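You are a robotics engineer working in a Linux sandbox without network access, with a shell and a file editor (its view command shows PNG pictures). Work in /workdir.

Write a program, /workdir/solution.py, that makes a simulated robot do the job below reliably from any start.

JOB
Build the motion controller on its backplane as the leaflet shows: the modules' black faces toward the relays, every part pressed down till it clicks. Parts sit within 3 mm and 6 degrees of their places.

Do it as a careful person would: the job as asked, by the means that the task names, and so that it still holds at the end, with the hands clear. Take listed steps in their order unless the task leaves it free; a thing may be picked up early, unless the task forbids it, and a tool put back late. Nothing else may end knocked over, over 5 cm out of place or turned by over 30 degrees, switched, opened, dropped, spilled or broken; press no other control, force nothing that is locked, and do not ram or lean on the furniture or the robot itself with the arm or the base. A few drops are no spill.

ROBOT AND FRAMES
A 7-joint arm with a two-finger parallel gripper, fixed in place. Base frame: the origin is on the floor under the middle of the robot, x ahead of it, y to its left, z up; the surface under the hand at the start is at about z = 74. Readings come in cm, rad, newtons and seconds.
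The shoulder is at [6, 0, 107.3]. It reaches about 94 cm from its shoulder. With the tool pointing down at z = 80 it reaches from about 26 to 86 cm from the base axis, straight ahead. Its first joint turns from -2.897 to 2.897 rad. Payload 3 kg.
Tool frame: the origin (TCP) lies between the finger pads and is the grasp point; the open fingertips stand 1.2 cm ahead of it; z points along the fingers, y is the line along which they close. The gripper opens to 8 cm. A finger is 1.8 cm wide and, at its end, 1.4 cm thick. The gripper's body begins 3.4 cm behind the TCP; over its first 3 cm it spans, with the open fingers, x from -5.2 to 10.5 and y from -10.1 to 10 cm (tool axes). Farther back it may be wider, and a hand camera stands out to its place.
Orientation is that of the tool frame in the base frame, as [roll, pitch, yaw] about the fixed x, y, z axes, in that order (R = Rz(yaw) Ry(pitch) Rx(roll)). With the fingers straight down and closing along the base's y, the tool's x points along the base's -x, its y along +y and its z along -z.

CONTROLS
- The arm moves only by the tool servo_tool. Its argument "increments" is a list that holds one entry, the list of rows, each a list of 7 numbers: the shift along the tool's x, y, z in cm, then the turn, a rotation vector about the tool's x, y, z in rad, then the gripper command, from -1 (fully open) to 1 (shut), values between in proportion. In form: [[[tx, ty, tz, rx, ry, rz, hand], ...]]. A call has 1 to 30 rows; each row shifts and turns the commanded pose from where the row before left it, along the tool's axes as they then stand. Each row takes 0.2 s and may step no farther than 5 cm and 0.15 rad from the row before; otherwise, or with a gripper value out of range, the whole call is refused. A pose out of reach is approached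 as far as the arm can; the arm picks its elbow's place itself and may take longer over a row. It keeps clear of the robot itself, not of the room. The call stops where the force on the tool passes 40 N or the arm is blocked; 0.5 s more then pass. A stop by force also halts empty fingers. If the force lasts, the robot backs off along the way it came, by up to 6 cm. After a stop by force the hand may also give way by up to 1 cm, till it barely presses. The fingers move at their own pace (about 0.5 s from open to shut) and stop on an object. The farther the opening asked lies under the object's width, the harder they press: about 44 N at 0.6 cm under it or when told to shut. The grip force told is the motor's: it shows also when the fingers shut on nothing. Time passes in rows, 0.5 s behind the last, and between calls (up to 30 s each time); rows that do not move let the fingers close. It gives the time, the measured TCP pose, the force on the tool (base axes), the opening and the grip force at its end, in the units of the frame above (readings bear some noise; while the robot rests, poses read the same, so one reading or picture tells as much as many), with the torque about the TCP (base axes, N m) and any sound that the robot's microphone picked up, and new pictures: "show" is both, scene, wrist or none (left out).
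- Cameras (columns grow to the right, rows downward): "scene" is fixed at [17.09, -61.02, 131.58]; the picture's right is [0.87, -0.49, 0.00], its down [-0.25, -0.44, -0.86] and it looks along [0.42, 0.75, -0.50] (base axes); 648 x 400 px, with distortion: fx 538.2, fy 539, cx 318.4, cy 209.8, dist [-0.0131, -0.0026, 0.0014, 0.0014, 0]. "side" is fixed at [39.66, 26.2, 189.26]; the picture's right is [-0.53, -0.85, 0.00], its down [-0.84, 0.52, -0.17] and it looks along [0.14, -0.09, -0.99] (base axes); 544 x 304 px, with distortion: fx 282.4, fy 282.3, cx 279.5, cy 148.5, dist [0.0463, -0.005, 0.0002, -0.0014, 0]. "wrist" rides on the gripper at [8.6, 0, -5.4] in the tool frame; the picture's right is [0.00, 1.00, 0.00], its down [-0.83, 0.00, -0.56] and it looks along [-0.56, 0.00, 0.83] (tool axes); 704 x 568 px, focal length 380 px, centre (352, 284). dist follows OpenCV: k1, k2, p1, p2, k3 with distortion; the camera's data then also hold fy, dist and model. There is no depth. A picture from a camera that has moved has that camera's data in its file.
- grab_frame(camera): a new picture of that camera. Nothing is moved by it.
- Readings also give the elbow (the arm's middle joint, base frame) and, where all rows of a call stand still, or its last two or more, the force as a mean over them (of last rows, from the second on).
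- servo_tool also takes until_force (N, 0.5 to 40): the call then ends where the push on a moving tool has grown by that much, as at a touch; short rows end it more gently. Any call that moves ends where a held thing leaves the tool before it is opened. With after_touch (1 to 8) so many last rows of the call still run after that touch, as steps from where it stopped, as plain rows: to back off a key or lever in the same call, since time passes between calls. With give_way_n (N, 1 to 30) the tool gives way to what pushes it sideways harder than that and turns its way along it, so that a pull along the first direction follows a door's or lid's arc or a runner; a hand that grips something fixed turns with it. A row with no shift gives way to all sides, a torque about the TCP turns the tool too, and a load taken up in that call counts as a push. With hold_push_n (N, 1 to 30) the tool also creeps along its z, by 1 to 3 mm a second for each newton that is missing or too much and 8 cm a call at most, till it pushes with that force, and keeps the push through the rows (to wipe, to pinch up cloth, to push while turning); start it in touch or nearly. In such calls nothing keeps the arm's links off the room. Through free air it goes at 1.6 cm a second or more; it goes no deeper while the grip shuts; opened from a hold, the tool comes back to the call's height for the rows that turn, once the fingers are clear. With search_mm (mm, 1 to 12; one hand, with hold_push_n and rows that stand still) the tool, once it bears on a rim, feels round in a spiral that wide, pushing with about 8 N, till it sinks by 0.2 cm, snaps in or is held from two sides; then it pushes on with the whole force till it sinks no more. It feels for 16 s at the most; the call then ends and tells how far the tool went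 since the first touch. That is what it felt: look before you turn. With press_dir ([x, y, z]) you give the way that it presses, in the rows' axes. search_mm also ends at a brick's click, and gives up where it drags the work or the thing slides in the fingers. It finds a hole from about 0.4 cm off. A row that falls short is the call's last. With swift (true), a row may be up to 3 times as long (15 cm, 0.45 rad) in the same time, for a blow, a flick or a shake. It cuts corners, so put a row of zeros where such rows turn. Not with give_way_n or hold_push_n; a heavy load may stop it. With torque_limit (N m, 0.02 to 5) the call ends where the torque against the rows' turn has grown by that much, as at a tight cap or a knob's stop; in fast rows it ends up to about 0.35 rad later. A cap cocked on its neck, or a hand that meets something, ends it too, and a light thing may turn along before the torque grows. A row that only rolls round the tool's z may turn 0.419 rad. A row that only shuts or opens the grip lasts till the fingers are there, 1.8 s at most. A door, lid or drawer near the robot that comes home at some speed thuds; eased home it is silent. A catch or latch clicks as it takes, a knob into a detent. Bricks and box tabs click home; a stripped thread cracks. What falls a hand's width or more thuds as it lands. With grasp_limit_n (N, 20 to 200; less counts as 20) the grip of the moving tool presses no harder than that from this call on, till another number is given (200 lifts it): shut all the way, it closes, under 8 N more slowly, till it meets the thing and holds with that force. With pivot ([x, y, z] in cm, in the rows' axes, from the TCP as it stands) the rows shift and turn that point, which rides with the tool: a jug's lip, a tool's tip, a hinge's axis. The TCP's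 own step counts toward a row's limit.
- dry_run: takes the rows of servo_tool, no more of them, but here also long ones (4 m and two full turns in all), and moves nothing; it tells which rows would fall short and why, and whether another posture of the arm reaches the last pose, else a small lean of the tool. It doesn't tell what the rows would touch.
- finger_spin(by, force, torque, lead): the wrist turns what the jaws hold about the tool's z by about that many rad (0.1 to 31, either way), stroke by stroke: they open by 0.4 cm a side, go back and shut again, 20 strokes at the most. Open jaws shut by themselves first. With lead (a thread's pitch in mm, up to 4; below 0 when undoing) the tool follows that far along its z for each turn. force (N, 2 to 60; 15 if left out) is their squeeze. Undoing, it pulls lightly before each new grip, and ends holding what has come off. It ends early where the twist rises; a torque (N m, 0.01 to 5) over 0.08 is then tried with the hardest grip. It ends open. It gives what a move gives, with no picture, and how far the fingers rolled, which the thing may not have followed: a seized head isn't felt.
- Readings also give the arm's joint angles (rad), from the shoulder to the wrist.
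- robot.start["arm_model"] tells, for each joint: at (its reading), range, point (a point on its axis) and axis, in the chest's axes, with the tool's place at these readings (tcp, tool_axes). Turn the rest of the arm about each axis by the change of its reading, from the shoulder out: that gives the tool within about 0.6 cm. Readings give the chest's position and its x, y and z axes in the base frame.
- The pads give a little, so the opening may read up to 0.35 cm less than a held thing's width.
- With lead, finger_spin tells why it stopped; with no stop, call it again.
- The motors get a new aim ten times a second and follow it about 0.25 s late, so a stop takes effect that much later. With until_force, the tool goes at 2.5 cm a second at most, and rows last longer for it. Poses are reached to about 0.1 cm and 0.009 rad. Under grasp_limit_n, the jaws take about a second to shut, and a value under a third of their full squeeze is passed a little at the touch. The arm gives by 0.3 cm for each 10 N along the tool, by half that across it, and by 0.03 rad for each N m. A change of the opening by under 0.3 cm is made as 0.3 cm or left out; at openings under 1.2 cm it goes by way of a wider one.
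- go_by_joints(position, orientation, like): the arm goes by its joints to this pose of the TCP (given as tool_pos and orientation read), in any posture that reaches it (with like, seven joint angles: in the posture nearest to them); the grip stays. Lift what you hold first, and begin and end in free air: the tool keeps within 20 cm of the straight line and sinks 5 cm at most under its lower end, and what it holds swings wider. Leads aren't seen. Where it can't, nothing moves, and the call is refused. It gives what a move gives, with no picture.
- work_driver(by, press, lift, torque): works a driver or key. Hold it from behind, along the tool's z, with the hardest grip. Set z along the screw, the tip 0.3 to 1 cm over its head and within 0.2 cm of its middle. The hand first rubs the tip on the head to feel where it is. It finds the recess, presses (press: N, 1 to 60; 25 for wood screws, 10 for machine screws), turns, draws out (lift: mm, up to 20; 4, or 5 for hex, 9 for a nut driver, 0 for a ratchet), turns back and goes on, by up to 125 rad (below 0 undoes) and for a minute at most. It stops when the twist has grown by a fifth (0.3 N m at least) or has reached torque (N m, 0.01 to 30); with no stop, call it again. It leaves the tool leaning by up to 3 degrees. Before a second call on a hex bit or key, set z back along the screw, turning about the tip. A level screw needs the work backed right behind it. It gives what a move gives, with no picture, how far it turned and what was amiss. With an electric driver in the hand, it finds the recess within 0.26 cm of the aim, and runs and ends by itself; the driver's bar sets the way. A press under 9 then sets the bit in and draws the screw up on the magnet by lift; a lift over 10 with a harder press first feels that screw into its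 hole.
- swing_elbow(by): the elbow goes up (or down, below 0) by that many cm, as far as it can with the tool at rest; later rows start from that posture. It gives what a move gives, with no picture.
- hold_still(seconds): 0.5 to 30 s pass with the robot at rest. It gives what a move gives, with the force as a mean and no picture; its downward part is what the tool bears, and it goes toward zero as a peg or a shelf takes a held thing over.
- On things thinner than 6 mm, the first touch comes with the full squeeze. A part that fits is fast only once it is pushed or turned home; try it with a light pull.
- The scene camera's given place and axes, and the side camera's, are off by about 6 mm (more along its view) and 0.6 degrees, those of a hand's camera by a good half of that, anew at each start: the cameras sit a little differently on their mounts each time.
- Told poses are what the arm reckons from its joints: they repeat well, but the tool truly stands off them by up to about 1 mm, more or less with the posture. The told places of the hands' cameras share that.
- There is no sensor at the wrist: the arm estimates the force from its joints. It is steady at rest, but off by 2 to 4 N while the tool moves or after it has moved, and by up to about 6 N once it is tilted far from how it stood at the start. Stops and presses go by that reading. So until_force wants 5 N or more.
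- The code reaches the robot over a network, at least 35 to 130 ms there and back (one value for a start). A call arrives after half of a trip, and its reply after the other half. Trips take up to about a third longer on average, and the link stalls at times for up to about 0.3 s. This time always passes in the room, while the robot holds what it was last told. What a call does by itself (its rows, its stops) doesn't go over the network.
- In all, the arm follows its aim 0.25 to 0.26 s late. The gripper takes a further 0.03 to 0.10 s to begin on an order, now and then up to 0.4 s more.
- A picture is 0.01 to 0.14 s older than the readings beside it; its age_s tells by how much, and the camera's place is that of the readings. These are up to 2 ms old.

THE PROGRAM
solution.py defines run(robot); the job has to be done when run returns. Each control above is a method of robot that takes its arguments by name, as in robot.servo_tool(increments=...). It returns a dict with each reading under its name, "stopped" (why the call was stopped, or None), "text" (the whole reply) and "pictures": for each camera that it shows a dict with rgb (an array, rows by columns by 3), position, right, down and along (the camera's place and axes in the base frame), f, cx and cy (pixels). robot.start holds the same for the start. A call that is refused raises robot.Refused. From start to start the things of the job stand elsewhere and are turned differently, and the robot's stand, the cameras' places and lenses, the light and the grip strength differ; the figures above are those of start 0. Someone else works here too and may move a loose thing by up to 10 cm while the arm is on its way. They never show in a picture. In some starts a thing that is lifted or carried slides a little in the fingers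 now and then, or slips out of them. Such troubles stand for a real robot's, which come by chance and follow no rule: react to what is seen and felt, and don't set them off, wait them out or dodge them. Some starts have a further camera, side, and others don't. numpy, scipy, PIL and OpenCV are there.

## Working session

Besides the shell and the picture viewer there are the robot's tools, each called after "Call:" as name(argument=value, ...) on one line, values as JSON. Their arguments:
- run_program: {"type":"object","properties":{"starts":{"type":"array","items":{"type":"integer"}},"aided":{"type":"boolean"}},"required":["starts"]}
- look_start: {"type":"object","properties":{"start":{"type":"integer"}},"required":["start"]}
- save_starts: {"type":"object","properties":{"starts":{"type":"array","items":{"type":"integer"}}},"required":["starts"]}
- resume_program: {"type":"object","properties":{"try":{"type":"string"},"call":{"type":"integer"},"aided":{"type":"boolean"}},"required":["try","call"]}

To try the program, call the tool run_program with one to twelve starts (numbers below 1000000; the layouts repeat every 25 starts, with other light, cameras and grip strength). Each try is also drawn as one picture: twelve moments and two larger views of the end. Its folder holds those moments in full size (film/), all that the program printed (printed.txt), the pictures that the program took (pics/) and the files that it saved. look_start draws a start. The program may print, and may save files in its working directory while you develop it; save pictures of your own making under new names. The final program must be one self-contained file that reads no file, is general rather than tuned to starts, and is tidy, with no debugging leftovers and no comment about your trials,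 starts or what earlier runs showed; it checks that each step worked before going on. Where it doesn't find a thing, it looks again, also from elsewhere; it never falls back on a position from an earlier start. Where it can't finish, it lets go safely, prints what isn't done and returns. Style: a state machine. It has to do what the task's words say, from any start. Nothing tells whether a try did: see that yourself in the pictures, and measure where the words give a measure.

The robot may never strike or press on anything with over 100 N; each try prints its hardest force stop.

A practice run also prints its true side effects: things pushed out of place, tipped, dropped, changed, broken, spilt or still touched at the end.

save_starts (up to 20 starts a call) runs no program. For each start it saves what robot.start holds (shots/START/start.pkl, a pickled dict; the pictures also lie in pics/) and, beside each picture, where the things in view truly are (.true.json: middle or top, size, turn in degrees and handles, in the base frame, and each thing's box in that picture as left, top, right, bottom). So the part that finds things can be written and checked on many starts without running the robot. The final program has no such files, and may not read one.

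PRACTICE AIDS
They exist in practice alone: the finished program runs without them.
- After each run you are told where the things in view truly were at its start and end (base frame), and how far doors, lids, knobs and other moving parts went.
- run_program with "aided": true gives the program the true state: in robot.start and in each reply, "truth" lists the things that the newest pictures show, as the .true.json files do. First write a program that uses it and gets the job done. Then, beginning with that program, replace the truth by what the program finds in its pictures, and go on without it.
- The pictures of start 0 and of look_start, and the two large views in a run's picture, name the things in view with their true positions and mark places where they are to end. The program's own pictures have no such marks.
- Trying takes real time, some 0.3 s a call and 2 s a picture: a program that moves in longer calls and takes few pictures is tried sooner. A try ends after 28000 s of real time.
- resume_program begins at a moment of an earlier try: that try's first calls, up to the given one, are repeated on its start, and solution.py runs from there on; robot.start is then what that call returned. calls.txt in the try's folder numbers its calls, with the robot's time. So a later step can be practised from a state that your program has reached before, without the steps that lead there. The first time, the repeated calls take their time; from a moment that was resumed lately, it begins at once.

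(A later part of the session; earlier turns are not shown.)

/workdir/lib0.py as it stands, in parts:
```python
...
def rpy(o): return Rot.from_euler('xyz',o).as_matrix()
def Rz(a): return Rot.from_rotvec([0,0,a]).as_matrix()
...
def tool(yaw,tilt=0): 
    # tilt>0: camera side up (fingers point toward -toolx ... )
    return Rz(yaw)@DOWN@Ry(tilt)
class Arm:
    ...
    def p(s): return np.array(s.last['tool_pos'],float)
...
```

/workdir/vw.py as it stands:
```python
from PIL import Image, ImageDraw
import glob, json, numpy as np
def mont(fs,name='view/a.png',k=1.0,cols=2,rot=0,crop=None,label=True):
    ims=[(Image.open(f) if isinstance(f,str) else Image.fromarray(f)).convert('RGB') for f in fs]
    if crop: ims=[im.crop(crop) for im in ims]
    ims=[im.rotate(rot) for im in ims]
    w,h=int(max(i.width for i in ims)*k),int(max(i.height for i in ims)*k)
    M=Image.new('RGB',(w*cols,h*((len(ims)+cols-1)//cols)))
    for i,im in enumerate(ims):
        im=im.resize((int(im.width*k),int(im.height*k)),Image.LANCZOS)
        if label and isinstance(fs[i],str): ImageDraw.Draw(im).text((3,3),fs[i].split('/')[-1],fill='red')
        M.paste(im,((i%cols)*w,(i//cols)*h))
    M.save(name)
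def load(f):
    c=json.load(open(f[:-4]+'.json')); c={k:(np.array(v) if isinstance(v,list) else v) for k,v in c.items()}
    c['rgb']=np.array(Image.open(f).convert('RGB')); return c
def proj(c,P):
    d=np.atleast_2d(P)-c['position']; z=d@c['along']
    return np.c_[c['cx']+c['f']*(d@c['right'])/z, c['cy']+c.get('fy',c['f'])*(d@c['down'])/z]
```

```bash
cd /workdir; grep -v above runs/004*/printed.txt | cut -c1-420
```

```text
tilt 0 8.9 [43.96, -33.07, 75.24] [3.14, -0.002, 2.646] F [-2.2, -0.1, 1.7] w 4.0 0.0 q [-0.41, 0.546, -0.244, 2.318, 0.419, 0.318, -0.524] stopped in row 10: the force on the tool changed by as much as was asked; the commanded pose now lies on the row's line, as far along as the tool got
   torque [0.13, -0.24, -0.08] elbow [26.49, -11.1, 130.1]
time: 8.9
tool_pos: [43.96, -33.07, 75.24]
orientation: [3.14, -0.002, 2.646]
wrist_force: [-2.2, -0.1, 1.7]
ft_torque: [0.13, -0.24, -0.08]
width: 4.0
finger_force: 0.0
joint angles: [-0.41, 0.546, -0.244, 2.318, 0.419, 0.318, -0.524]
elbow: [26.49, -11.1, 130.1]
joints allow a turn about the tool's z of: [3.142, -4.189]
chest position: [-0.02, -0.02, 107.3]
chest axes: [[1.0, 0.0, 0.0], [0.0, 1.0, 0.0], [0.0, 0.0, 1.0]]
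stopped in row 10: the force on the tool changed by as much as was asked; the commanded pose now lies on the row's line, as far along as the tool got
tilt 20 14.5 [43.99, -33.02, 75.49] [3.14, -0.351, 2.648] F [-2.8, -1.0, 2.5] w 4.0 0.0 q [-0.323, 0.641, -0.363, 2.08, 0.22, 0.817, -0.342] stopped in row 8: the force on the tool changed by as much as was asked; the commanded pose now lies on the row's line, as far along as the tool got
   torque [0.13, -0.32, -0.16] elbow [28.9, -10.7, 128.0]
tilt 35 20.0 [44.08, -32.99, 75.57] [3.138, -0.611, 2.642] F [-0.6, -0.3, 1.2] w 4.0 0.1 q [-0.339, 0.771, -0.363, 1.843, 0.161, 1.182, -0.291] stopped in row 8: the force on the tool changed by as much as was asked; the commanded pose now lies on the row's line, as far along as the tool got
   torque [-0.07, -0.07, -0.11] elbow [31.0, -11.9, 124.62]
tilt 45 27.0 [44.0, -33.02, 75.52] [-3.136, -0.782, 2.635] F [-1.8, 0.0, 3.4] w 4.0 0.1 q [-0.361, 0.876, -0.353, 1.67, 0.127, 1.412, -0.271] stopped in row 16: the force on the tool changed by as much as was asked; the commanded pose now lies on the row's line, as far along as the tool got
   torque [-0.08, -0.33, -0.1] elbow [32.4, -12.98, 121.59]
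tilt 50 33.9 [44.02, -33.01, 75.5] [-3.136, -0.871, 2.635] F [-0.6, -0.5, 1.6] w 4.0 0.1 q [-0.379, 0.939, -0.339, 1.573, 0.112, 1.534, -0.262] stopped in row 16: the force on the tool changed by as much as was asked; the commanded pose now lies on the row's line, as far along as the tool got
   torque [-0.09, 0.09, -0.19] elbow [32.9, -13.71, 119.69]
tilt 55 40.4 [44.02, -33.04, 75.72] [3.14, -0.962, 2.644] F [-1.5, 0.4, 2.1] w 4.0 0.0 q [-0.4, 1.002, -0.326, 1.468, 0.093, 1.66, -0.262] stopped in row 15: the force on the tool changed by as much as was asked; the commanded pose now lies on the row's line, as far along as the tool got
   torque [-0.16, -0.15, -0.17] elbow [33.4, -14.4, 117.8]
tilt 60 46.6 [44.07, -33.01, 76.28] [-3.135, -1.049, 2.635] F [-0.5, 0.5, 0.5] w 4.0 0.0 q [-0.415, 1.059, -0.316, 1.365, 0.073, 1.787, -0.257] stopped in row 13: the force on the tool changed by as much as was asked; the commanded pose now lies on the row's line, as far along as the tool got
   torque [0.02, -0.1, -0.04] elbow [33.7, -14.99, 115.9]
tilt -25 54.1 [43.95, -32.97, 75.41] [3.141, 0.434, 2.642] F [-1.9, 0.5, 1.1] w 4.0 0.1 q [-1.344, 0.749, 0.717, 2.445, 0.744, -0.464, -1.131] stopped in row 9: the force on the tool changed by as much as was asked; the commanded pose now lies on the row's line, as far along as the tool got
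   torque [0.1, -0.2, -0.09] elbow [17.19, -24.2, 126.19]
tilt -35 58.7 [44.1, -33.1, 79.67] [-3.141, 0.611, 2.646] F [-1.7, -0.8, 0.1] w 4.0 0.0 q [-1.178, 0.581, 0.387, 2.602, -0.047, -0.576, -0.368] None
   torque [0.31, -0.09, -0.2] elbow [18.0, -20.67, 129.51]
tilt -40 70.2 [44.17, -33.65, 78.13] [3.1, 0.618, 2.648] F [-1.9, 0.2, -0.3] w 4.0 0.0 q [-1.314, 0.668, 0.49, 2.566, -0.045, -0.571, -0.471] None
   torque [0.11, -0.15, -0.09] elbow [16.21, -23.51, 127.6]
tilt -45 77.5 [44.31, -33.82, 79.21] [3.074, 0.644, 2.639] F [-2.0, -0.8, 0.7] w 4.0 0.0 q [-1.475, 0.703, 0.654, 2.578, 0.04, -0.565, -0.616] None
   torque [0.3, -0.16, 0.03] elbow [13.4, -24.79, 127.2]
tilt -50 84.5 [44.18, -33.93, 79.98] [3.04, 0.681, 2.635] F [-1.2, -0.4, -0.5] w 4.0 0.0 q [-1.621, 0.759, 0.784, 2.588, 0.077, -0.569, -0.74] None
   torque [0.22, -0.04, -0.09] elbow [10.49, -26.31, 126.21]
tilt 0 90.3 [43.98, -33.04, 75.21] [-3.14, -0.002, 2.642] F [-0.5, 0.6, 1.6] w 4.0 0.2 q [-0.646, 0.525, -0.056, 2.334, 0.093, 0.286, -0.283] stopped in row 9: the force on the tool changed by as much as was asked; the commanded pose now lies on the row's line, as far along as the tool got
   torque [0.12, 0.06, -0.08] elbow [24.09, -14.2, 130.49]
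time: 90.3
tool_pos: [43.98, -33.04, 75.21]
orientation: [-3.14, -0.002, 2.642]
wrist_force: [-0.5, 0.6, 1.6]
ft_torque: [0.12, 0.06, -0.08]
width: 4.0
finger_force: 0.2
joint angles: [-0.646, 0.525, -0.056, 2.334, 0.093, 0.286, -0.283]
elbow: [24.09, -14.2, 130.49]
joints allow a turn about the tool's z of: [2.967, -4.189]
chest position: [-0.02, -0.02, 107.3]
chest axes: [[1.0, 0.0, 0.0], [0.0, 1.0, 0.0], [0.0, 0.0, 1.0]]
stopped in row 9: the force on the tool changed by as much as was asked; the commanded pose now lies on the row's line, as far along as the tool got
would fall short: row 1 (row 1: the arm is stretched; short by 12.6 cm and 0.122 rad; no clear posture reaches the last pose from here)
{'stopped': None, 'text': 'every row is in reach', 'every row is in reach': '', 'truth': [{'name': 'supply module', 'centre': [75.8, 12.0, 75.9], 'size': [3.8, 5.4, 6.7], 'yaw': -67.0, 'tilt': 90, 'foot_top_z': [74.0, 77.8]}, {'name': 'processor module', 'centre': [74.7, 27.9, 76.2], 'size': [4.4, 5.4, 6.7], 'yaw': 178.0, 'tilt': 90, 'foot_top_z': [74.0, 78.4]}, {'name': 'input module', 'centre': [56.0, 63.3, 75.2], 
```

```bash
cd /workdir
python3 - <<'E'
import json,numpy as np,pickle
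rows=[]
for s in range(25):
    T={}
    for c in ('scene','side','wrist'):
        for t in json.load(open(f'shots/{s}/pics/000_{c}.true.json'))['things']:
            T[(t['name'],tuple(t['centre']))]=t
    for t in T.values():
        c=np.array(t['centre']); r=np.hypot(c[0]-6,c[1]); az=np.degrees(np.arctan2(c[1],c[0]-6))
        rows.append((r,s,t['name'],t['centre'],round((t['yaw']-az+180)%360-180)))
rows.sort(reverse=True)
for r in rows[:32]: print('%.1f'%r[0],*r[1:])
for r in rows[-8:]: print('%.1f'%r[0],*r[1:])
import collections
print(collections.Counter(r[2] for r in rows))
for s in (0,1,5):
    m=pickle.load(open(f'shots/{s}/start.pkl','rb'))['arm_model']; P=np.array(m['point']); print(np.linalg.norm(np.diff(P,axis=0),axis=1), np.linalg.norm(P[6]-m['tcp']), m['range'][6])
E
```

```text
88.6 1 axis module [72.6, -58.5, 75.5] 87
88.6 4 input module [72.7, 58.3, 75.2] -43
87.9 0 memory block [82.5, 43.3, 74.7] -55
87.1 19 terminal block [92.3, 11.5, 74.7] 80
86.7 6 terminal block [48.5, 75.6, 74.7] 165
86.3 8 fuse carrier [67.9, -60.2, 74.7] 25
86.2 10 fuse carrier [54.6, -71.2, 74.7] -148
86.0 10 axis module [62.6, -64.8, 75.5] -59
85.5 12 processor module [74.0, 51.8, 76.2] -146
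85.3 18 terminal block [90.2, -13.7, 74.7] 91
84.6 18 input module [60.8, 64.4, 75.2] -99
84.3 22 processor module [33.8, 79.6, 76.2] 9
84.2 22 terminal block [13.2, 83.9, 74.7] 139
84.1 16 terminal block [65.2, -59.8, 74.7] 165
83.6 9 terminal block [69.1, -54.9, 74.7] -166
83.5 18 plug-in relay [80.6, 37.6, 75.1] 55
82.8 19 terminal block [82.2, 32.4, 74.7] 73
82.3 11 terminal block [64.7, 57.7, 74.7] 0
82.1 21 plug-in relay [71.2, 49.9, 75.1] 37
82.1 7 terminal block [74.8, -44.8, 74.7] -155
82.1 24 terminal block [77.4, 40.5, 74.7] -59
81.8 22 terminal block [39.8, 74.5, 74.7] -115
81.5 4 processor module [61.3, 59.9, 76.2] 172
81.4 4 terminal block [50.3, 68.3, 74.7] 46
81.3 13 terminal block [79.8, 34.1, 74.7] -107
80.9 15 safety module [69.0, -50.8, 75.2] -170
80.8 23 safety module [67.2, -52.8, 75.2] 75
80.7 0 input module [56.0, 63.3, 75.2] 89
80.4 22 plug-in relay [47.6, 68.8, 75.1] 171
80.3 22 terminal block [61.2, 58.3, 74.7] 35
80.0 22 memory block [54.7, 63.5, 74.7] -173
79.9 11 processor module [77.4, 35.9, 76.2] -56
29.7 10 plug-in relay [33.9, -10.2, 75.1] 39
29.7 3 safety module [34.6, 8.0, 75.2] 159
29.7 2 axis module [35.3, -4.6, 75.5] -142
29.6 2 safety module [34.3, 8.6, 75.2] 136
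29.0 14 output module [34.3, -6.5, 75.2] 86
28.9 8 plug-in relay [32.5, 11.6, 75.1] -140
27.1 21 terminal block [33.1, -1.6, 74.7] -99
24.3 5 processor module [27.2, 11.8, 76.2] -66
Counter({'terminal block': 125, 'plug-in relay': 75, 'axis module': 25, 'input module': 25, 'memory block': 25, 'fuse carrier': 25, 'processor module': 25, 'safety module': 25, 'output module': 25, 'supply module': 25})
[ 0.         31.59606305  8.24291817 39.28476295  0.         13.85031769] 10.000009999995001 [-3.64774, 2.07694]
[ 0.         31.59999684  8.24886659 39.27652989  0.         13.85470678] 10.00003999992 [-3.64774, 2.07694]
[ 0.         31.59367658  8.24859382 39.27575461  0.         13.85956349] 10.000009999995001 [-3.64774, 2.07694]
```

```bash
cd /workdir; cat > exp3.py <<'E'
def run(robot):
    a=Arm(robot); log=[]
    def look(target,yaw,tilt,dist,up=0.12,tag=''):
        R=tool(yaw,tilt); al=R@np.array([-0.562,0,.827]); dn=R@np.array([-.827,0,-.562])
        d=al-up*dn; d/=np.linalg.norm(d)
        c=np.array(target,float)-d*dist; p=c-R@np.array([8.6,0,-5.4])
        if p[2]<80: print('low',p); return
        h=max(p[2],a.p[2],86)
        a.run(a.rows([([*a.p[:2],h],a.R),([*p[:2],h],R),(p,R)]))
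        r=a.run([[0,0,0,0,0,0,-1]]*2,show='wrist')
        log.append(dict(tag=tag,p=r['tool_pos'],o=r['orientation'],q=r['joint angles'],pic=r['pictures']['wrist']))
    B=[60.3,16.5,74]
    for yaw in (0,-0.8,-1.57,-0.8,0.8,1.57,2.3,3.0,1.57,0):
        look(B,yaw,0.45 if len(log)%2 else 0.2,27,tag='plate')
    for y in (25,16.5,8):
        for x in (56,64):
            look([x,y,75],0,0.59,16,tag='plate')
            look([x,y,75],0,0.0,16,tag='plate')
    for yaw in (1.57,0.3,-1.57):
        for y in (25,8):
            look([60,y,75],yaw,0.1,18,tag='plate')
    look(B,0,0,25,tag='plate')
    for name,c in (('axis',[49,-5.8,75.5]),('termg',[46.2,6.9,74.7]),('relay',[46.7,34.9,75.1]),('fuse',[44.9,28.1,74.7])):
        for yaw in (-1.4,-0.3,0.8,1.9,3.0,1.5,0.2):
            look(c,yaw,0.0 if yaw not in (1.5,0.2) else .5,14 if name!='axis' else 17,tag=name)
    pickle.dump(log,open('views.pkl','wb'))
E
cat lib0.py exp3.py > solution.py
```

```text
(no output)
```

Call:
run_program(starts=[0])

```text
start 0: the program ran to its end; ended at 195 s after 106 calls; force stops 0; side effects: none; picture: runs/005_start0/film.png
truly, at the start (base frame, cm): supply module middle [75.8, 12.0, 75.9], turned -67.0 degrees; processor module middle [74.7, 27.9, 76.2], turned 178.0 degrees; input module middle [56.0, 63.3, 75.2], turned 141.0 degrees; output module middle [58.7, -12.4, 75.2], turned -130.0 degrees; safety module middle [77.3, -10.7, 75.2], turned -124.0 degrees; axis module middle [49.0, -5.8, 75.5], turned -107.0 degrees; terminal block middle [61.1, 51.3, 74.7], turned -95.0 degrees; memory block middle [82.5, 43.3, 74.7], turned -25.0 degrees; terminal block middle [58.1, 35.9, 74.7], turned -172.0 degrees; terminal block middle [72.5, -23.9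, 74.7], turned -102.0 degrees; terminal block middle [47.8, -16.3, 74.7], turned 62.0 degrees; terminal block middle [46.2, 6.9, 74.7], turned -174.0 degrees; plug-in relay middle [46.7, 34.9, 75.1], turned 42.0 degrees; plug-in relay middle [38.7, 18.9, 75.1], turned -19.0 degrees; plug-in relay middle [66.1, 36.8, 75.1], turned 50.0 degrees; fuse carrier middle [44.9, 28.1, 74.7], turned 139.0 degrees
truly, at the end (base frame, cm): supply module middle [75.8, 12.0, 75.9], turned -67.0 degrees; processor module middle [74.7, 27.9, 76.2], turned 178.0 degrees; input module middle [56.0, 63.3, 75.2], turned 141.0 degrees; output module middle [58.7, -12.4, 75.2], turned -130.0 degrees; safety module middle [77.3, -10.7, 75.2], turned -124.0 degrees; axis module middle [49.0, -5.8, 75.5], turned -107.0 degrees; terminal block middle [61.1, 51.3, 74.7], turned -95.0 degrees; memory block middle [82.5, 43.3, 74.7], turned -25.0 degrees; terminal block middle [58.1, 35.9, 74.7], turned -172.0 degrees; terminal block middle [72.5, -23.9, 74.7], turned -102.0 degrees; terminal block middle [47.8, -16.3, 74.7], turned 62.0 degrees; terminal block middle [46.2, 6.9, 74.7], turned -174.0 degrees; plug-in relay middle [46.7, 34.9, 75.1], turned 42.0 degrees; plug-in relay middle [38.7, 18.9, 75.1], turned -19.0 degrees; plug-in relay middle [66.1, 36.8, 75.1], turned 50.0 degrees; fuse carrier middle [44.9, 28.1, 74.7], turned 139.0 degrees
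low [46.57306696 12.1607739  79.83443517]
low [51.36885673  7.94777913 79.83443517]
low [45.27306696 33.3607739  79.83443517]
low [50.06885673 29.14777913 79.83443517]
```

```bash
cd /workdir; ls runs/005_start0; python3 - <<'E'
from vw import *
from lib0 import *
import cv2
L=pickle.load(open('runs/005_start0/views.pkl','rb'))
print([(i,l['tag']) for i,l in enumerate(L) if i==0 or L[i-1]['tag']!=l['tag']],len(L))
ims=[]
C={'axis':[49,-5.8,75.5],'termg':[46.2,6.9,74.7],'relay':[46.7,34.9,75.1],'fuse':[44.9,28.1,74.7]}
for l in L:
    if l['tag'] in C:
        u,v=proj(l['pic'],C[l['tag']])[0].astype(int); r=110 if l['tag']=='axis' else 75
        ims.append(cv2.resize(l['pic']['rgb'][v-r:v+r,u-r:u+r],(300,300),interpolation=cv2.INTER_CUBIC))
mont(ims,cols=6)
for l in L[::6]:
    R=rpy(l['o']); print((R.T@(l['pic']['position']-l['p'])).round(2),(R.T@l['pic']['along']).round(4), np.round(l['q'],2))
E
```

```text
calls.txt
film
film.png
pics
printed.txt
solution.py
views.pkl
[(0, 'plate'), (29, 'axis'), (36, 'termg'), (41, 'relay'), (48, 'fuse')] 53
[ 8.75 -0.09 -5.27] [-5.629e-01 -4.000e-04  8.266e-01] [0.24 0.33 0.04 1.98 0.05 1.02 0.25]
[ 8.65  0.15 -5.3 ] [-5.623e-01 -7.000e-04  8.269e-01] [ 0.06  0.23  0.27  2.19 -0.4   0.68 -1.67]
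[ 8.71 -0.09 -5.25] [-0.5624 -0.0015  0.8269] [0.26 1.37 0.18 0.47 0.01 1.87 0.35]
[ 8.72 -0.11 -5.23] [-5.634e-01 -6.000e-04  8.262e-01] [ 0.    0.75  0.14  1.61 -0.02  1.36  0.14]
[ 8.77 -0.03 -5.29] [-5.628e-01 -7.000e-04  8.265e-01] [ 0.2   0.53  0.24  1.92 -0.15  0.81  0.23]
[ 8.75 -0.1  -5.3 ] [-0.5624 -0.0012  0.8269] [-0.07  0.13 -0.06  2.59  0.02  0.42  0.15]
[ 8.59 -0.14 -5.33] [-0.5628  0.001   0.8266] [ 0.1   0.17  0.01  2.69 -0.02  0.28  1.52]
[ 8.63 -0.15 -5.28] [-5.639e-01 -3.000e-04  8.259e-01] [-0.68  1.5   1.53  2.18 -1.54  1.49 -3.64]
[ 8.61 -0.13 -5.28] [-0.564   0.0011  0.8258] [ 0.41  0.29  0.16  2.49 -0.13  0.36  2.07]
```

View /workdir/view/a.png

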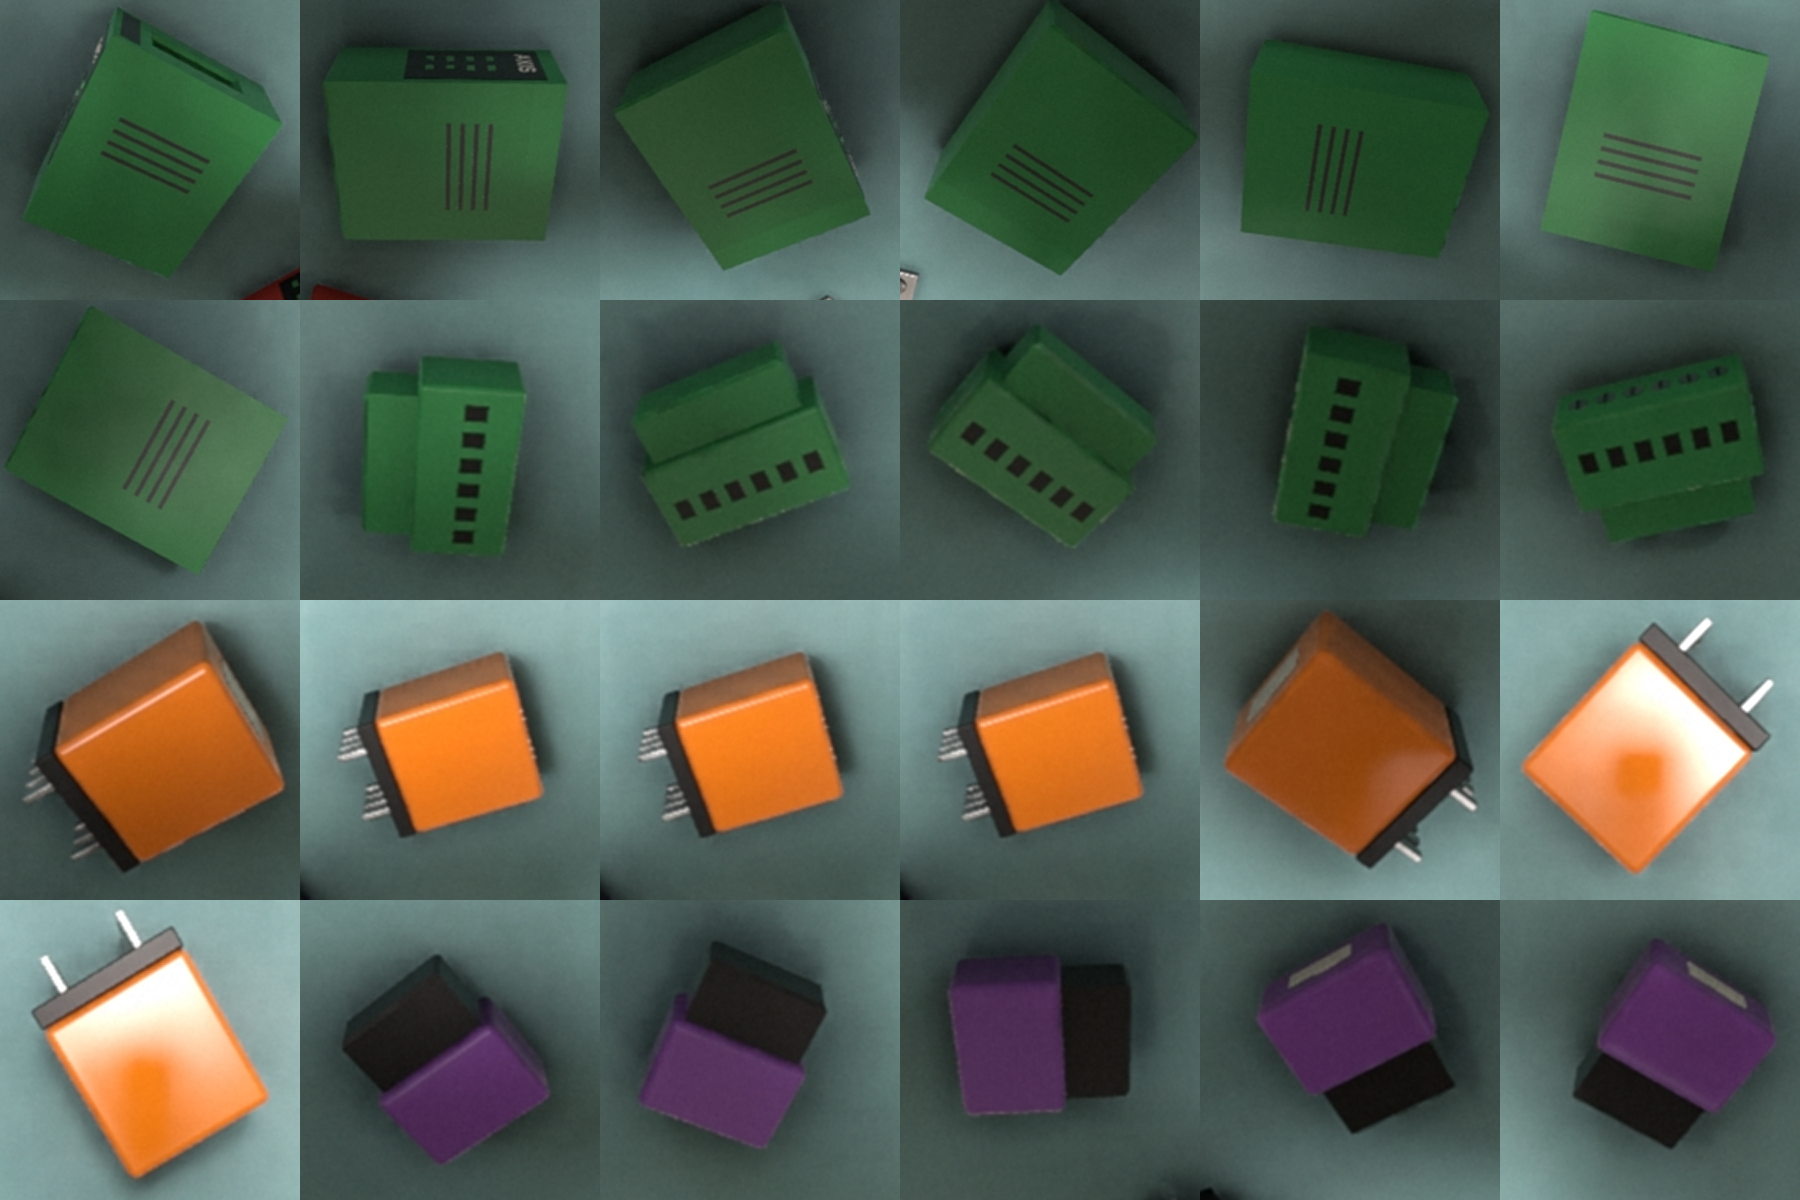

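```bash
cd /workdir; python3 - <<'E'
from vw import *
from lib0 import *
import cv2
L=pickle.load(open('runs/005_start0/views.pkl','rb'))
A=[];b=[]
for l in L:
    R=rpy(l['o']); A.append(np.c_[R,np.eye(3)]); b.append(l['pic']['position']-l['p'])
A=np.vstack(A); b=np.hstack(b); x=np.linalg.lstsq(A,b,rcond=None)[0]; print(x.round(3),(A@x-b).std(), np.abs(A@x-b).max())
print(np.std([rpy(l['o']).T@l['pic']['along'] for l in L],axis=0),np.mean([rpy(l['o']).T@l['pic']['along'] for l in L],axis=0))
def ortho(c,z,rx=(-15,15),ry=(-9,9),s=30):
    X,Y=np.meshgrid(np.arange(rx[0],rx[1],1/s),np.arange(ry[1],ry[0],-1/s))
    P=np.c_[60.3+Y.ravel(),16.5-X.ravel(),np.full(X.size,z)]
    uv=proj(c,P).astype(np.float32).reshape(*X.shape,2)
    im=cv2.remap(c['rgb'],uv[...,0],uv[...,1],cv2.INTER_CUBIC); im=((im/255.)**.6*255).astype(np.uint8)
    for x in range(rx[0],rx[1]):
        u=int((x-rx[0])*s); im[:,u]=im[:,u]*.75+np.array([255,0,0])*.25; cv2.putText(im,str(x),(u,12),0,.35,(255,255,0),1)
    for y in range(ry[0]+1,ry[1]):
        v=int((ry[1]-y)*s); im[v]=im[v]*.75+np.array([255,0,0])*.25; cv2.putText(im,str(y),(0,v),0,.35,(255,255,0),1)
    return im
mont([ortho(L[i]['pic'],74.2) for i in (9,2,5,7)],cols=2)
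E
```

```text
[ 8.660e+00  2.000e-03 -5.366e+00 -1.230e-01 -8.100e-02 -7.000e-02] 0.014973159278130376 0.052518408529759614
[0.00082485 0.00087686 0.00056007] [-5.62478722e-01 -2.13477207e-04  8.26829751e-01]
```

View /workdir/view/a.png

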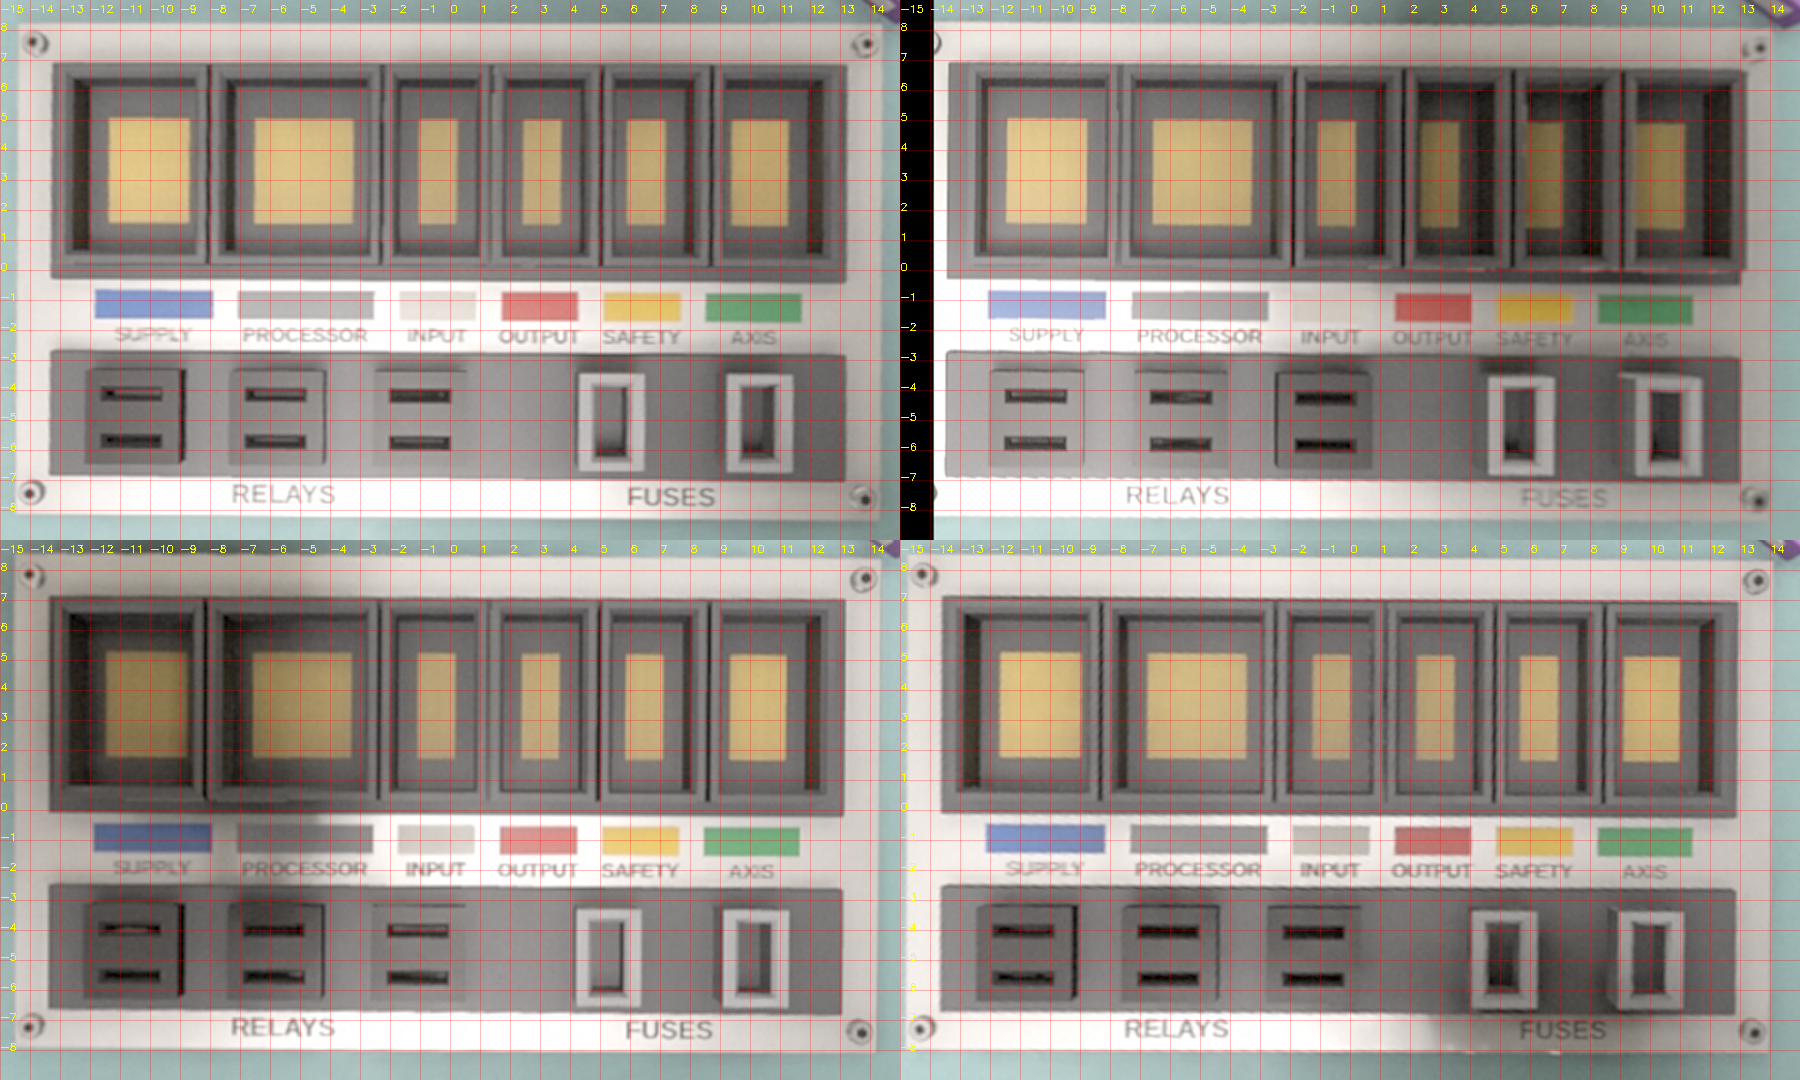

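```bash
cd /workdir; cat > ba.py <<'E'
from vw import *
from lib0 import *
import cv2, scipy.sparse as sp
from scipy.sparse.linalg import spsolve
L=[l for l in pickle.load(open('runs/005_start0/views.pkl','rb')) if l['tag']=='plate']
W=[3.8,4.4,2.4,2.4,2.4,3.0]; X=[-10,-4.85,-.45,3.0,6.45,10.2]
R={'plate':[0,0,14.4,8.2,.15],'railB':[0,3.4,13.2,3.6,.4],'railF':[0,-4.7,13.2,2.1,.4]}
for i in range(6):
    R[f'gold{i}']=[X[i],3.4,W[i]/2-.55,1.75,.45]
    if i!=2: R[f'lab{i}']=[X[i],-1.1,W[i]/2+.05,.5,.15]
for i,x in enumerate((-10.2,-5.6,-1)):
    R[f'sock{i}']=[x,-4.7,1.5,1.55,1.3]
    for j in (-1,1): R[f'slot{i}{j}']=[x,-4.7+.75*j,.95,.2,1.25]
for i,x in enumerate((5.1,9.8)):
    R[f'fuse{i}']=[x,-4.7,1.05,1.55,1.5]; R[f'fin{i}']=[x,-4.7,.5,1.1,1.4]
import os,sys
names=list(R); M=np.array([R[n] for n in names],float)
Rp=np.array([[0,1,0],[-1,0,0],[0,0,1.]])@Rz(-.006); tp=np.array([60.2,16.6,74])
cams=[]
for l in L:
    c=l['pic']; C=np.c_[c['right'],c['down'],c['along']]; u,_,v=np.linalg.svd(C); C=u@v
    cams.append([Rp.T@C,Rp.T@(c['position']+[.123,.081,.07]-tp)])
told=[(a.copy(),b.copy()) for a,b in cams]
def samples(m):
    out=[]
    for ax in (0,1):
        n=max(3,int(m[2+ax]*2/.35)); n=min(n,30)
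        for s in (-1,1):
            for t in np.linspace(-1,1,n)*(1-.15/max(m[2+ax],.3)):
                k=[0,0]; k[ax]=t; k[1-ax]=s; out.append((*k,ax))
    return np.array(out)
S=np.vstack([np.c_[samples(m),np.full(len(samples(m)),i)] for i,m in enumerate(M)]); ID=S[:,3].astype(int)
def pts(M): return np.c_[M[ID,0]+S[:,0]*M[ID,2],M[ID,1]+S[:,1]*M[ID,3],M[ID,4]]
T=np.eye(3)[S[:,2].astype(int)]
def pr(cam,P):
    d=(P-cam[1])@cam[0]; return d[:,:2]/d[:,2:]*380.4+[352,284]-PC
PC=0.5
occ=[]
for i in range(6):
    for s in (-1,1):
        occ+= [([X[i]+s*(W[i]/2+.27),3.4,1],[.24,3.2,.7]),([X[i],3.4+s*2.97,1],[W[i]/2+.5,.24,.7])]
for x in (-10.2,-5.6,-1): occ.append(([x,-4.7,.7],[1.45,1.5,.4]))
for x in (5.1,9.8): occ.append(([x,-4.7,.7],[1.,1.5,.6]))
occ+=[([0,3.4,.2],[13.15,3.55,.15]),([0,-4.7,.2],[13.15,2.05,.15])]
OC=np.array([o[0] for o in occ]); OH=np.array([o[1] for o in occ])
def vis(cam,P):
    d=cam[1]-P; inv=1/(d+1e-9)
    a=(OC-OH-P[:,None])*inv[:,None]; b=(OC+OH-P[:,None])*inv[:,None]
    lo=np.minimum(a,b).max(2); hi=np.maximum(a,b).min(2)
    return ~((hi>lo)&(hi>0.002)).any(1)
imgs=[cv2.GaussianBlur(np.sqrt(l['pic']['rgb'].astype(np.float32)/255),(0,0),.7) for l in L]
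def meas(k,rad):
    cam=cams[k]; P=pts(M); uv=pr(cam,P); t=pr(cam,P+.05*T)-uv; t/=np.linalg.norm(t,axis=1)[:,None]; n=np.c_[-t[:,1],t[:,0]]
    ok=vis(cam,P)&(uv[:,0]>8)&(uv[:,0]<696)&(uv[:,1]>8)&(uv[:,1]<385)
    s=np.arange(-rad-1,rad+1.01,.5)
    prof=sum(cv2.remap(imgs[k],*[(uv[:,i,None]+n[:,i,None]*s+t[:,i,None]*o).astype(np.float32) for i in (0,1)],cv2.INTER_CUBIC) for o in (-1.5,0,1.5))/3
    g=np.linalg.norm(prof[:,2:]-prof[:,:-2],axis=2); s=s[1:-1]
    j=(g*np.exp(-.5*(s/rad)**2))[:,1:-1].argmax(1)+1; i=np.arange(len(j))
    a,b,c=g[i,j-1],g[i,j],g[i,j+1]; ok&=(b>=a)&(b>=c)&(b>.015)
    off=s[j]+.5*.5*(a-c)/(a-2*b+c-1e-9)
    return np.where(ok)[0],n,uv+n*off[:,None]
def cam_add(c,d): return [c[0]@Rot.from_rotvec(d[:3]).as_matrix(),c[1]+d[3:]]
NM=M.size
for it,(rad,free) in enumerate([(9,0),(6,0),(5,0),(5,1),(5,1),(4,1),(4,1),(3,1),(3,1),(2,1),(2,1),(2,1)]):
    N=NM+6*len(L); H=np.zeros((N,N)); G=np.zeros(N); res=[]
    for k in range(len(L)):
        i,n,tg=meas(k,rad); P=pts(M); f=lambda c,P:((pr(c,P)-tg)*n).sum(1)[i]
        r=f(cams[k],P); J=np.zeros((len(i),N))
        for q in range(6): J[:,NM+6*k+q]=(f(cam_add(cams[k],np.eye(6)[q]*1e-4),P)-r)/1e-4
        for q in range(5):
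            J[np.arange(len(i)),ID[i]*5+q]=(f(cams[k],pts(M+np.eye(5)[q]*1e-4))-r)/1e-4
        w=1/(1+(r/(rad/4))**2); H+=J.T@(J*w[:,None]); G+=J.T@(w*r); res.append(np.c_[r,ID[i]])
        sl=slice(NM+6*k+3,NM+6*k+6); H[sl,sl]+=np.eye(3)*3; G[sl]+=3*(cams[k][1]-told[k][1])
    H[np.arange(NM),np.arange(NM)]+=1 if free else 1e9
    H[[0,1,4],[0,1,4]]+=1e9
    d=-np.linalg.solve(H+1e-3*np.eye(N),G); M+=d[:NM].reshape(-1,5)
    for k in range(len(L)): cams[k]=cam_add(cams[k],d[NM+6*k:NM+6*k+6])
    res=np.vstack(res); print(it,len(res),np.median(np.abs(res[:,0])).round(3))
for i,(n,m) in enumerate(zip(names,M)): print(n,m.round(3),(res[:,1]==i).sum(),np.median(np.abs(res[res[:,1]==i,0])).round(2))
pickle.dump((cams,told,names,M,Rp,tp),open('ba.pkl','wb'))
E
time python3 ba.py
```

```text
0 16113 2.898
1 15980 1.053
2 15958 0.722
3 16152 0.647
4 16739 0.283
5 16548 0.206
6 16607 0.174
7 16061 0.155
8 16301 0.148
9 15169 0.126
10 15325 0.121
11 15362 0.118
plate [-0.     0.    14.449  8.256  0.15 ] 1783 0.11
railB [-1.0000e-03  3.1970e+00  1.3116e+01  3.6010e+00  4.9700e-01] 1134 0.22
railF [-2.0000e-03 -4.7890e+00  1.3102e+01  2.0930e+00  5.7400e-01] 1423 0.12
gold0 [-9.804  3.209  1.32   1.72   0.68 ] 535 0.09
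lab0 [-9.801 -1.192  1.986  0.485  0.199] 587 0.11
gold1 [-4.703  3.209  1.619  1.719  0.682] 761 0.09
lab1 [-4.699 -1.189  2.294  0.495  0.19 ] 717 0.12
gold2 [-0.302  3.211  0.62   1.717  0.682] 544 0.09
gold3 [3.1   3.208 0.62  1.718 0.682] 546 0.07
lab3 [ 3.099 -1.189  1.283  0.484  0.195] 493 0.12
gold4 [6.5   3.209 0.62  1.717 0.682] 510 0.08
lab4 [ 6.497 -1.191  1.281  0.48   0.189] 449 0.12
gold5 [10.203  3.208  0.922  1.72   0.676] 517 0.1
lab5 [10.201 -1.193  1.59   0.488  0.196] 428 0.09
sock0 [-9.987 -4.93   1.52   1.651  1.473] 451 0.18
slot0-1 [-10.     -5.547   0.987   0.22    1.505] 243 0.14
slot01 [-9.997 -4.048  0.986  0.217  1.506] 264 0.18
sock1 [-5.401 -4.789  1.511  1.51   1.454] 598 0.15
slot1-1 [-5.397 -5.549  0.985  0.215  1.503] 260 0.19
slot11 [-5.401 -4.09   0.985  0.175  1.494] 270 0.16
sock2 [-0.801 -4.788  1.507  1.51   1.464] 646 0.15
slot2-1 [-0.818 -5.593  0.974  0.183  1.405] 248 0.35
slot21 [-0.821 -4.099  0.974  0.172  1.397] 291 0.37
fuse0 [ 5.199 -4.785  1.022  1.52   1.89 ] 555 0.11
fin0 [ 5.197 -4.782  0.509  1.115  1.753] 320 0.14
fuse1 [ 9.798 -4.787  1.022  1.523  1.891] 490 0.12
fin1 [ 9.794 -4.784  0.515  1.112  1.75 ] 299 0.14
real	0m3.154s
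user	0m5.754s
sys	0m0.172s
```

```bash
cd /workdir
cat > he.py <<'E'
from lib0 import *
from scipy.optimize import least_squares
cams,told,names,M,Rp,tp=pickle.load(open('ba.pkl','rb'))
L=[l for l in pickle.load(open('runs/005_start0/views.pkl','rb')) if l['tag']=='plate']
rv=lambda v:Rot.from_rotvec(v).as_matrix()
np.set_printoptions(suppress=True,linewidth=150)
C0=np.array([[0,1,0],[-.8269,0,-.5624],[-.5624,0,.8269]]).T; u,_,v=np.linalg.svd(C0); C0=u@v
for mode in ('tool','cam'):
    def res(x,W=20):
        out=[]
        for l,c in zip(L,cams):
            if mode=='tool': R=rpy(l['o']); p=np.array(l['p'])
            else:
                pic=l['pic']; R=np.c_[pic['right'],pic['down'],pic['along']]@C0.T; p=pic['position']-R@[8.66,0,-5.366]+[.123,.081,.07]
            Rc=R@rv(x[:3])@C0; pc=p+R@(x[3:6]+[8.6,0,-5.4])
            Rw=Rp@rv(x[6:9]); tw=tp+x[9:12]
            dr=Rot.from_matrix(Rw@c[0]@Rc.T).as_rotvec()
            # error at the TCP
            dp=Rw@c[1]+tw-pc+np.cross(dr,p-pc)
            out.append(np.r_[dr*W,dp])
        return np.array(out)
    s=least_squares(lambda x:res(x).ravel(),np.zeros(12),loss='soft_l1',f_scale=.05); print(mode,s.x.round(4)); r=res(s.x,1000); print(r.std(0).round(3))
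for l,e in zip(L,r): print(np.round(l['p']),np.round(l['o'],1),e[:3].round(1),e[3:].round(2))
E
python3 he.py
```

```text
tool [-0.0046 -0.0022 -0.0088  0.0832 -0.1257  0.0258  0.0018 -0.0004  0.0058  0.2962  0.2399  0.0643]
[0.97  1.382 1.212 0.022 0.031 0.022]
cam [-0.0053 -0.002  -0.0079  0.0844 -0.1313  0.0166  0.0021 -0.0011  0.0056  0.3042  0.2229  0.0718]
[1.246 1.607 0.814 0.018 0.029 0.02 ]
[60. 16. 93.] [-3.1 -0.2  3.1] [-0.5  1.8 -0.2] [0.02 0.03 0.01]
[64. 13. 92.] [-3.1 -0.5  2.3] [-0.6  1.3  0.6] [-0. -0.  0.]
[60. 17. 93.] [ 3.1 -0.2  1.6] [0.9 2.6 0.2] [ 0.04 -0.01  0.  ]
[63. 13. 92.] [-3.1 -0.4  2.3] [-0.9  0.6  0.3] [-0.    0.01  0.01]
[60. 16. 93.] [-3.1 -0.2 -2.3] [-1.   1.8  0.1] [ 0.01 -0.01 -0.  ]
[60. 21. 92.] [ 3.1 -0.4 -1.6] [ 0.1 -0.   0.5] [-0.01  0.01 -0.  ]
[60. 16. 93.] [ 3.1 -0.2 -0.8] [-1.2 -0.3  0.7] [-0.03  0.03  0.01]
[56. 17. 92.] [-3.1 -0.4 -0.1] [ 0.7 -0.2  0.9] [-0.03 -0.    0.  ]
[60. 16. 93.] [ 3.1 -0.2 -1.6] [-0.8  0.3  0.4] [-0.01  0.02  0.02]
[65. 16. 92.] [ 3.1 -0.5  3.1] [ 0.6 -0.3 -0. ] [-0.01 -0.01 -0.01]
[62. 25. 82.] [ 3.1 -0.6 -3.1] [ 1.6  0.1 -0.2] [-0.   -0.02 -0.  ]
[57. 25. 84.] [-3.1 -0.  -3.1] [-0.7  1.6  0.6] [-0.01  0.01 -0.04]
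[70. 25. 82.] [-3.1 -0.6  3.1] [ 2.6 -1.5 -2.5] [-0.   -0.09  0.01]
[70. 25. 82.] [-3.1 -0.6  3.1] [ 2.6 -1.3 -2.6] [-0.   -0.09  0.01]
[62. 16. 82.] [ 3.1 -0.6  3.1] [ 0.3 -1.7 -0. ] [-0.01 -0.02 -0.01]
[57. 17. 84.] [ 3.1 -0.   3.1] [ 0.3 -2.7  0.4] [-0.01  0.01 -0.04]
[70. 16. 82.] [-3.1 -0.6 -3.1] [ 0.4 -3.7 -1.3] [-0.01 -0.04  0.04]
[65. 17. 84.] [ 3.1 -0.   3.1] [0.9 0.1 0.3] [-0.02  0.03  0.  ]
[62.  8. 82.] [-3.1 -0.6 -3.1] [-2.9  0.1 -0.4] [0.03 0.03 0.02]
[57.  8. 84.] [-3.1 -0.  -3.1] [ 0.1 -2.   0.2] [0.01 0.01 0.01]
[70.  8. 82.] [ 3.1 -0.6  3.1] [-1.6 -3.7 -0.7] [-0.01 -0.01  0.05]
[65.  8. 84.] [3.1 0.  3.1] [ 1.4  0.5 -0.3] [ 0.02 -0.   -0.01]
[60. 26. 85.] [ 3.1 -0.1 -1.6] [-0.5  0.5  0.5] [-0.01 -0.   -0.  ]
[60.  9. 86.] [ 3.1 -0.1 -1.6] [ 1.5  0.6 -0.5] [ 0.04 -0.02  0.02]
[61. 25. 86.] [ 3.1 -0.1 -2.8] [0.  0.7 0.2] [-0.04 -0.01 -0.01]
[61.  8. 86.] [-3.1 -0.1 -2.8] [-0.8 -0.1 -0.3] [0.01 0.03 0.02]
[60. 24. 85.] [-3.1 -0.1  1.6] [1.7 2.2 0.5] [-0.01  0.02 -0.02]
[60.  7. 86.] [-3.1 -0.1  1.6] [1.7 1.8 0.2] [ 0.03 -0.01 -0.03]
[57. 16. 91.] [-3.1  0.   3.1] [-0.1  0.8  0.3] [ 0.01  0.01 -0.03]
```

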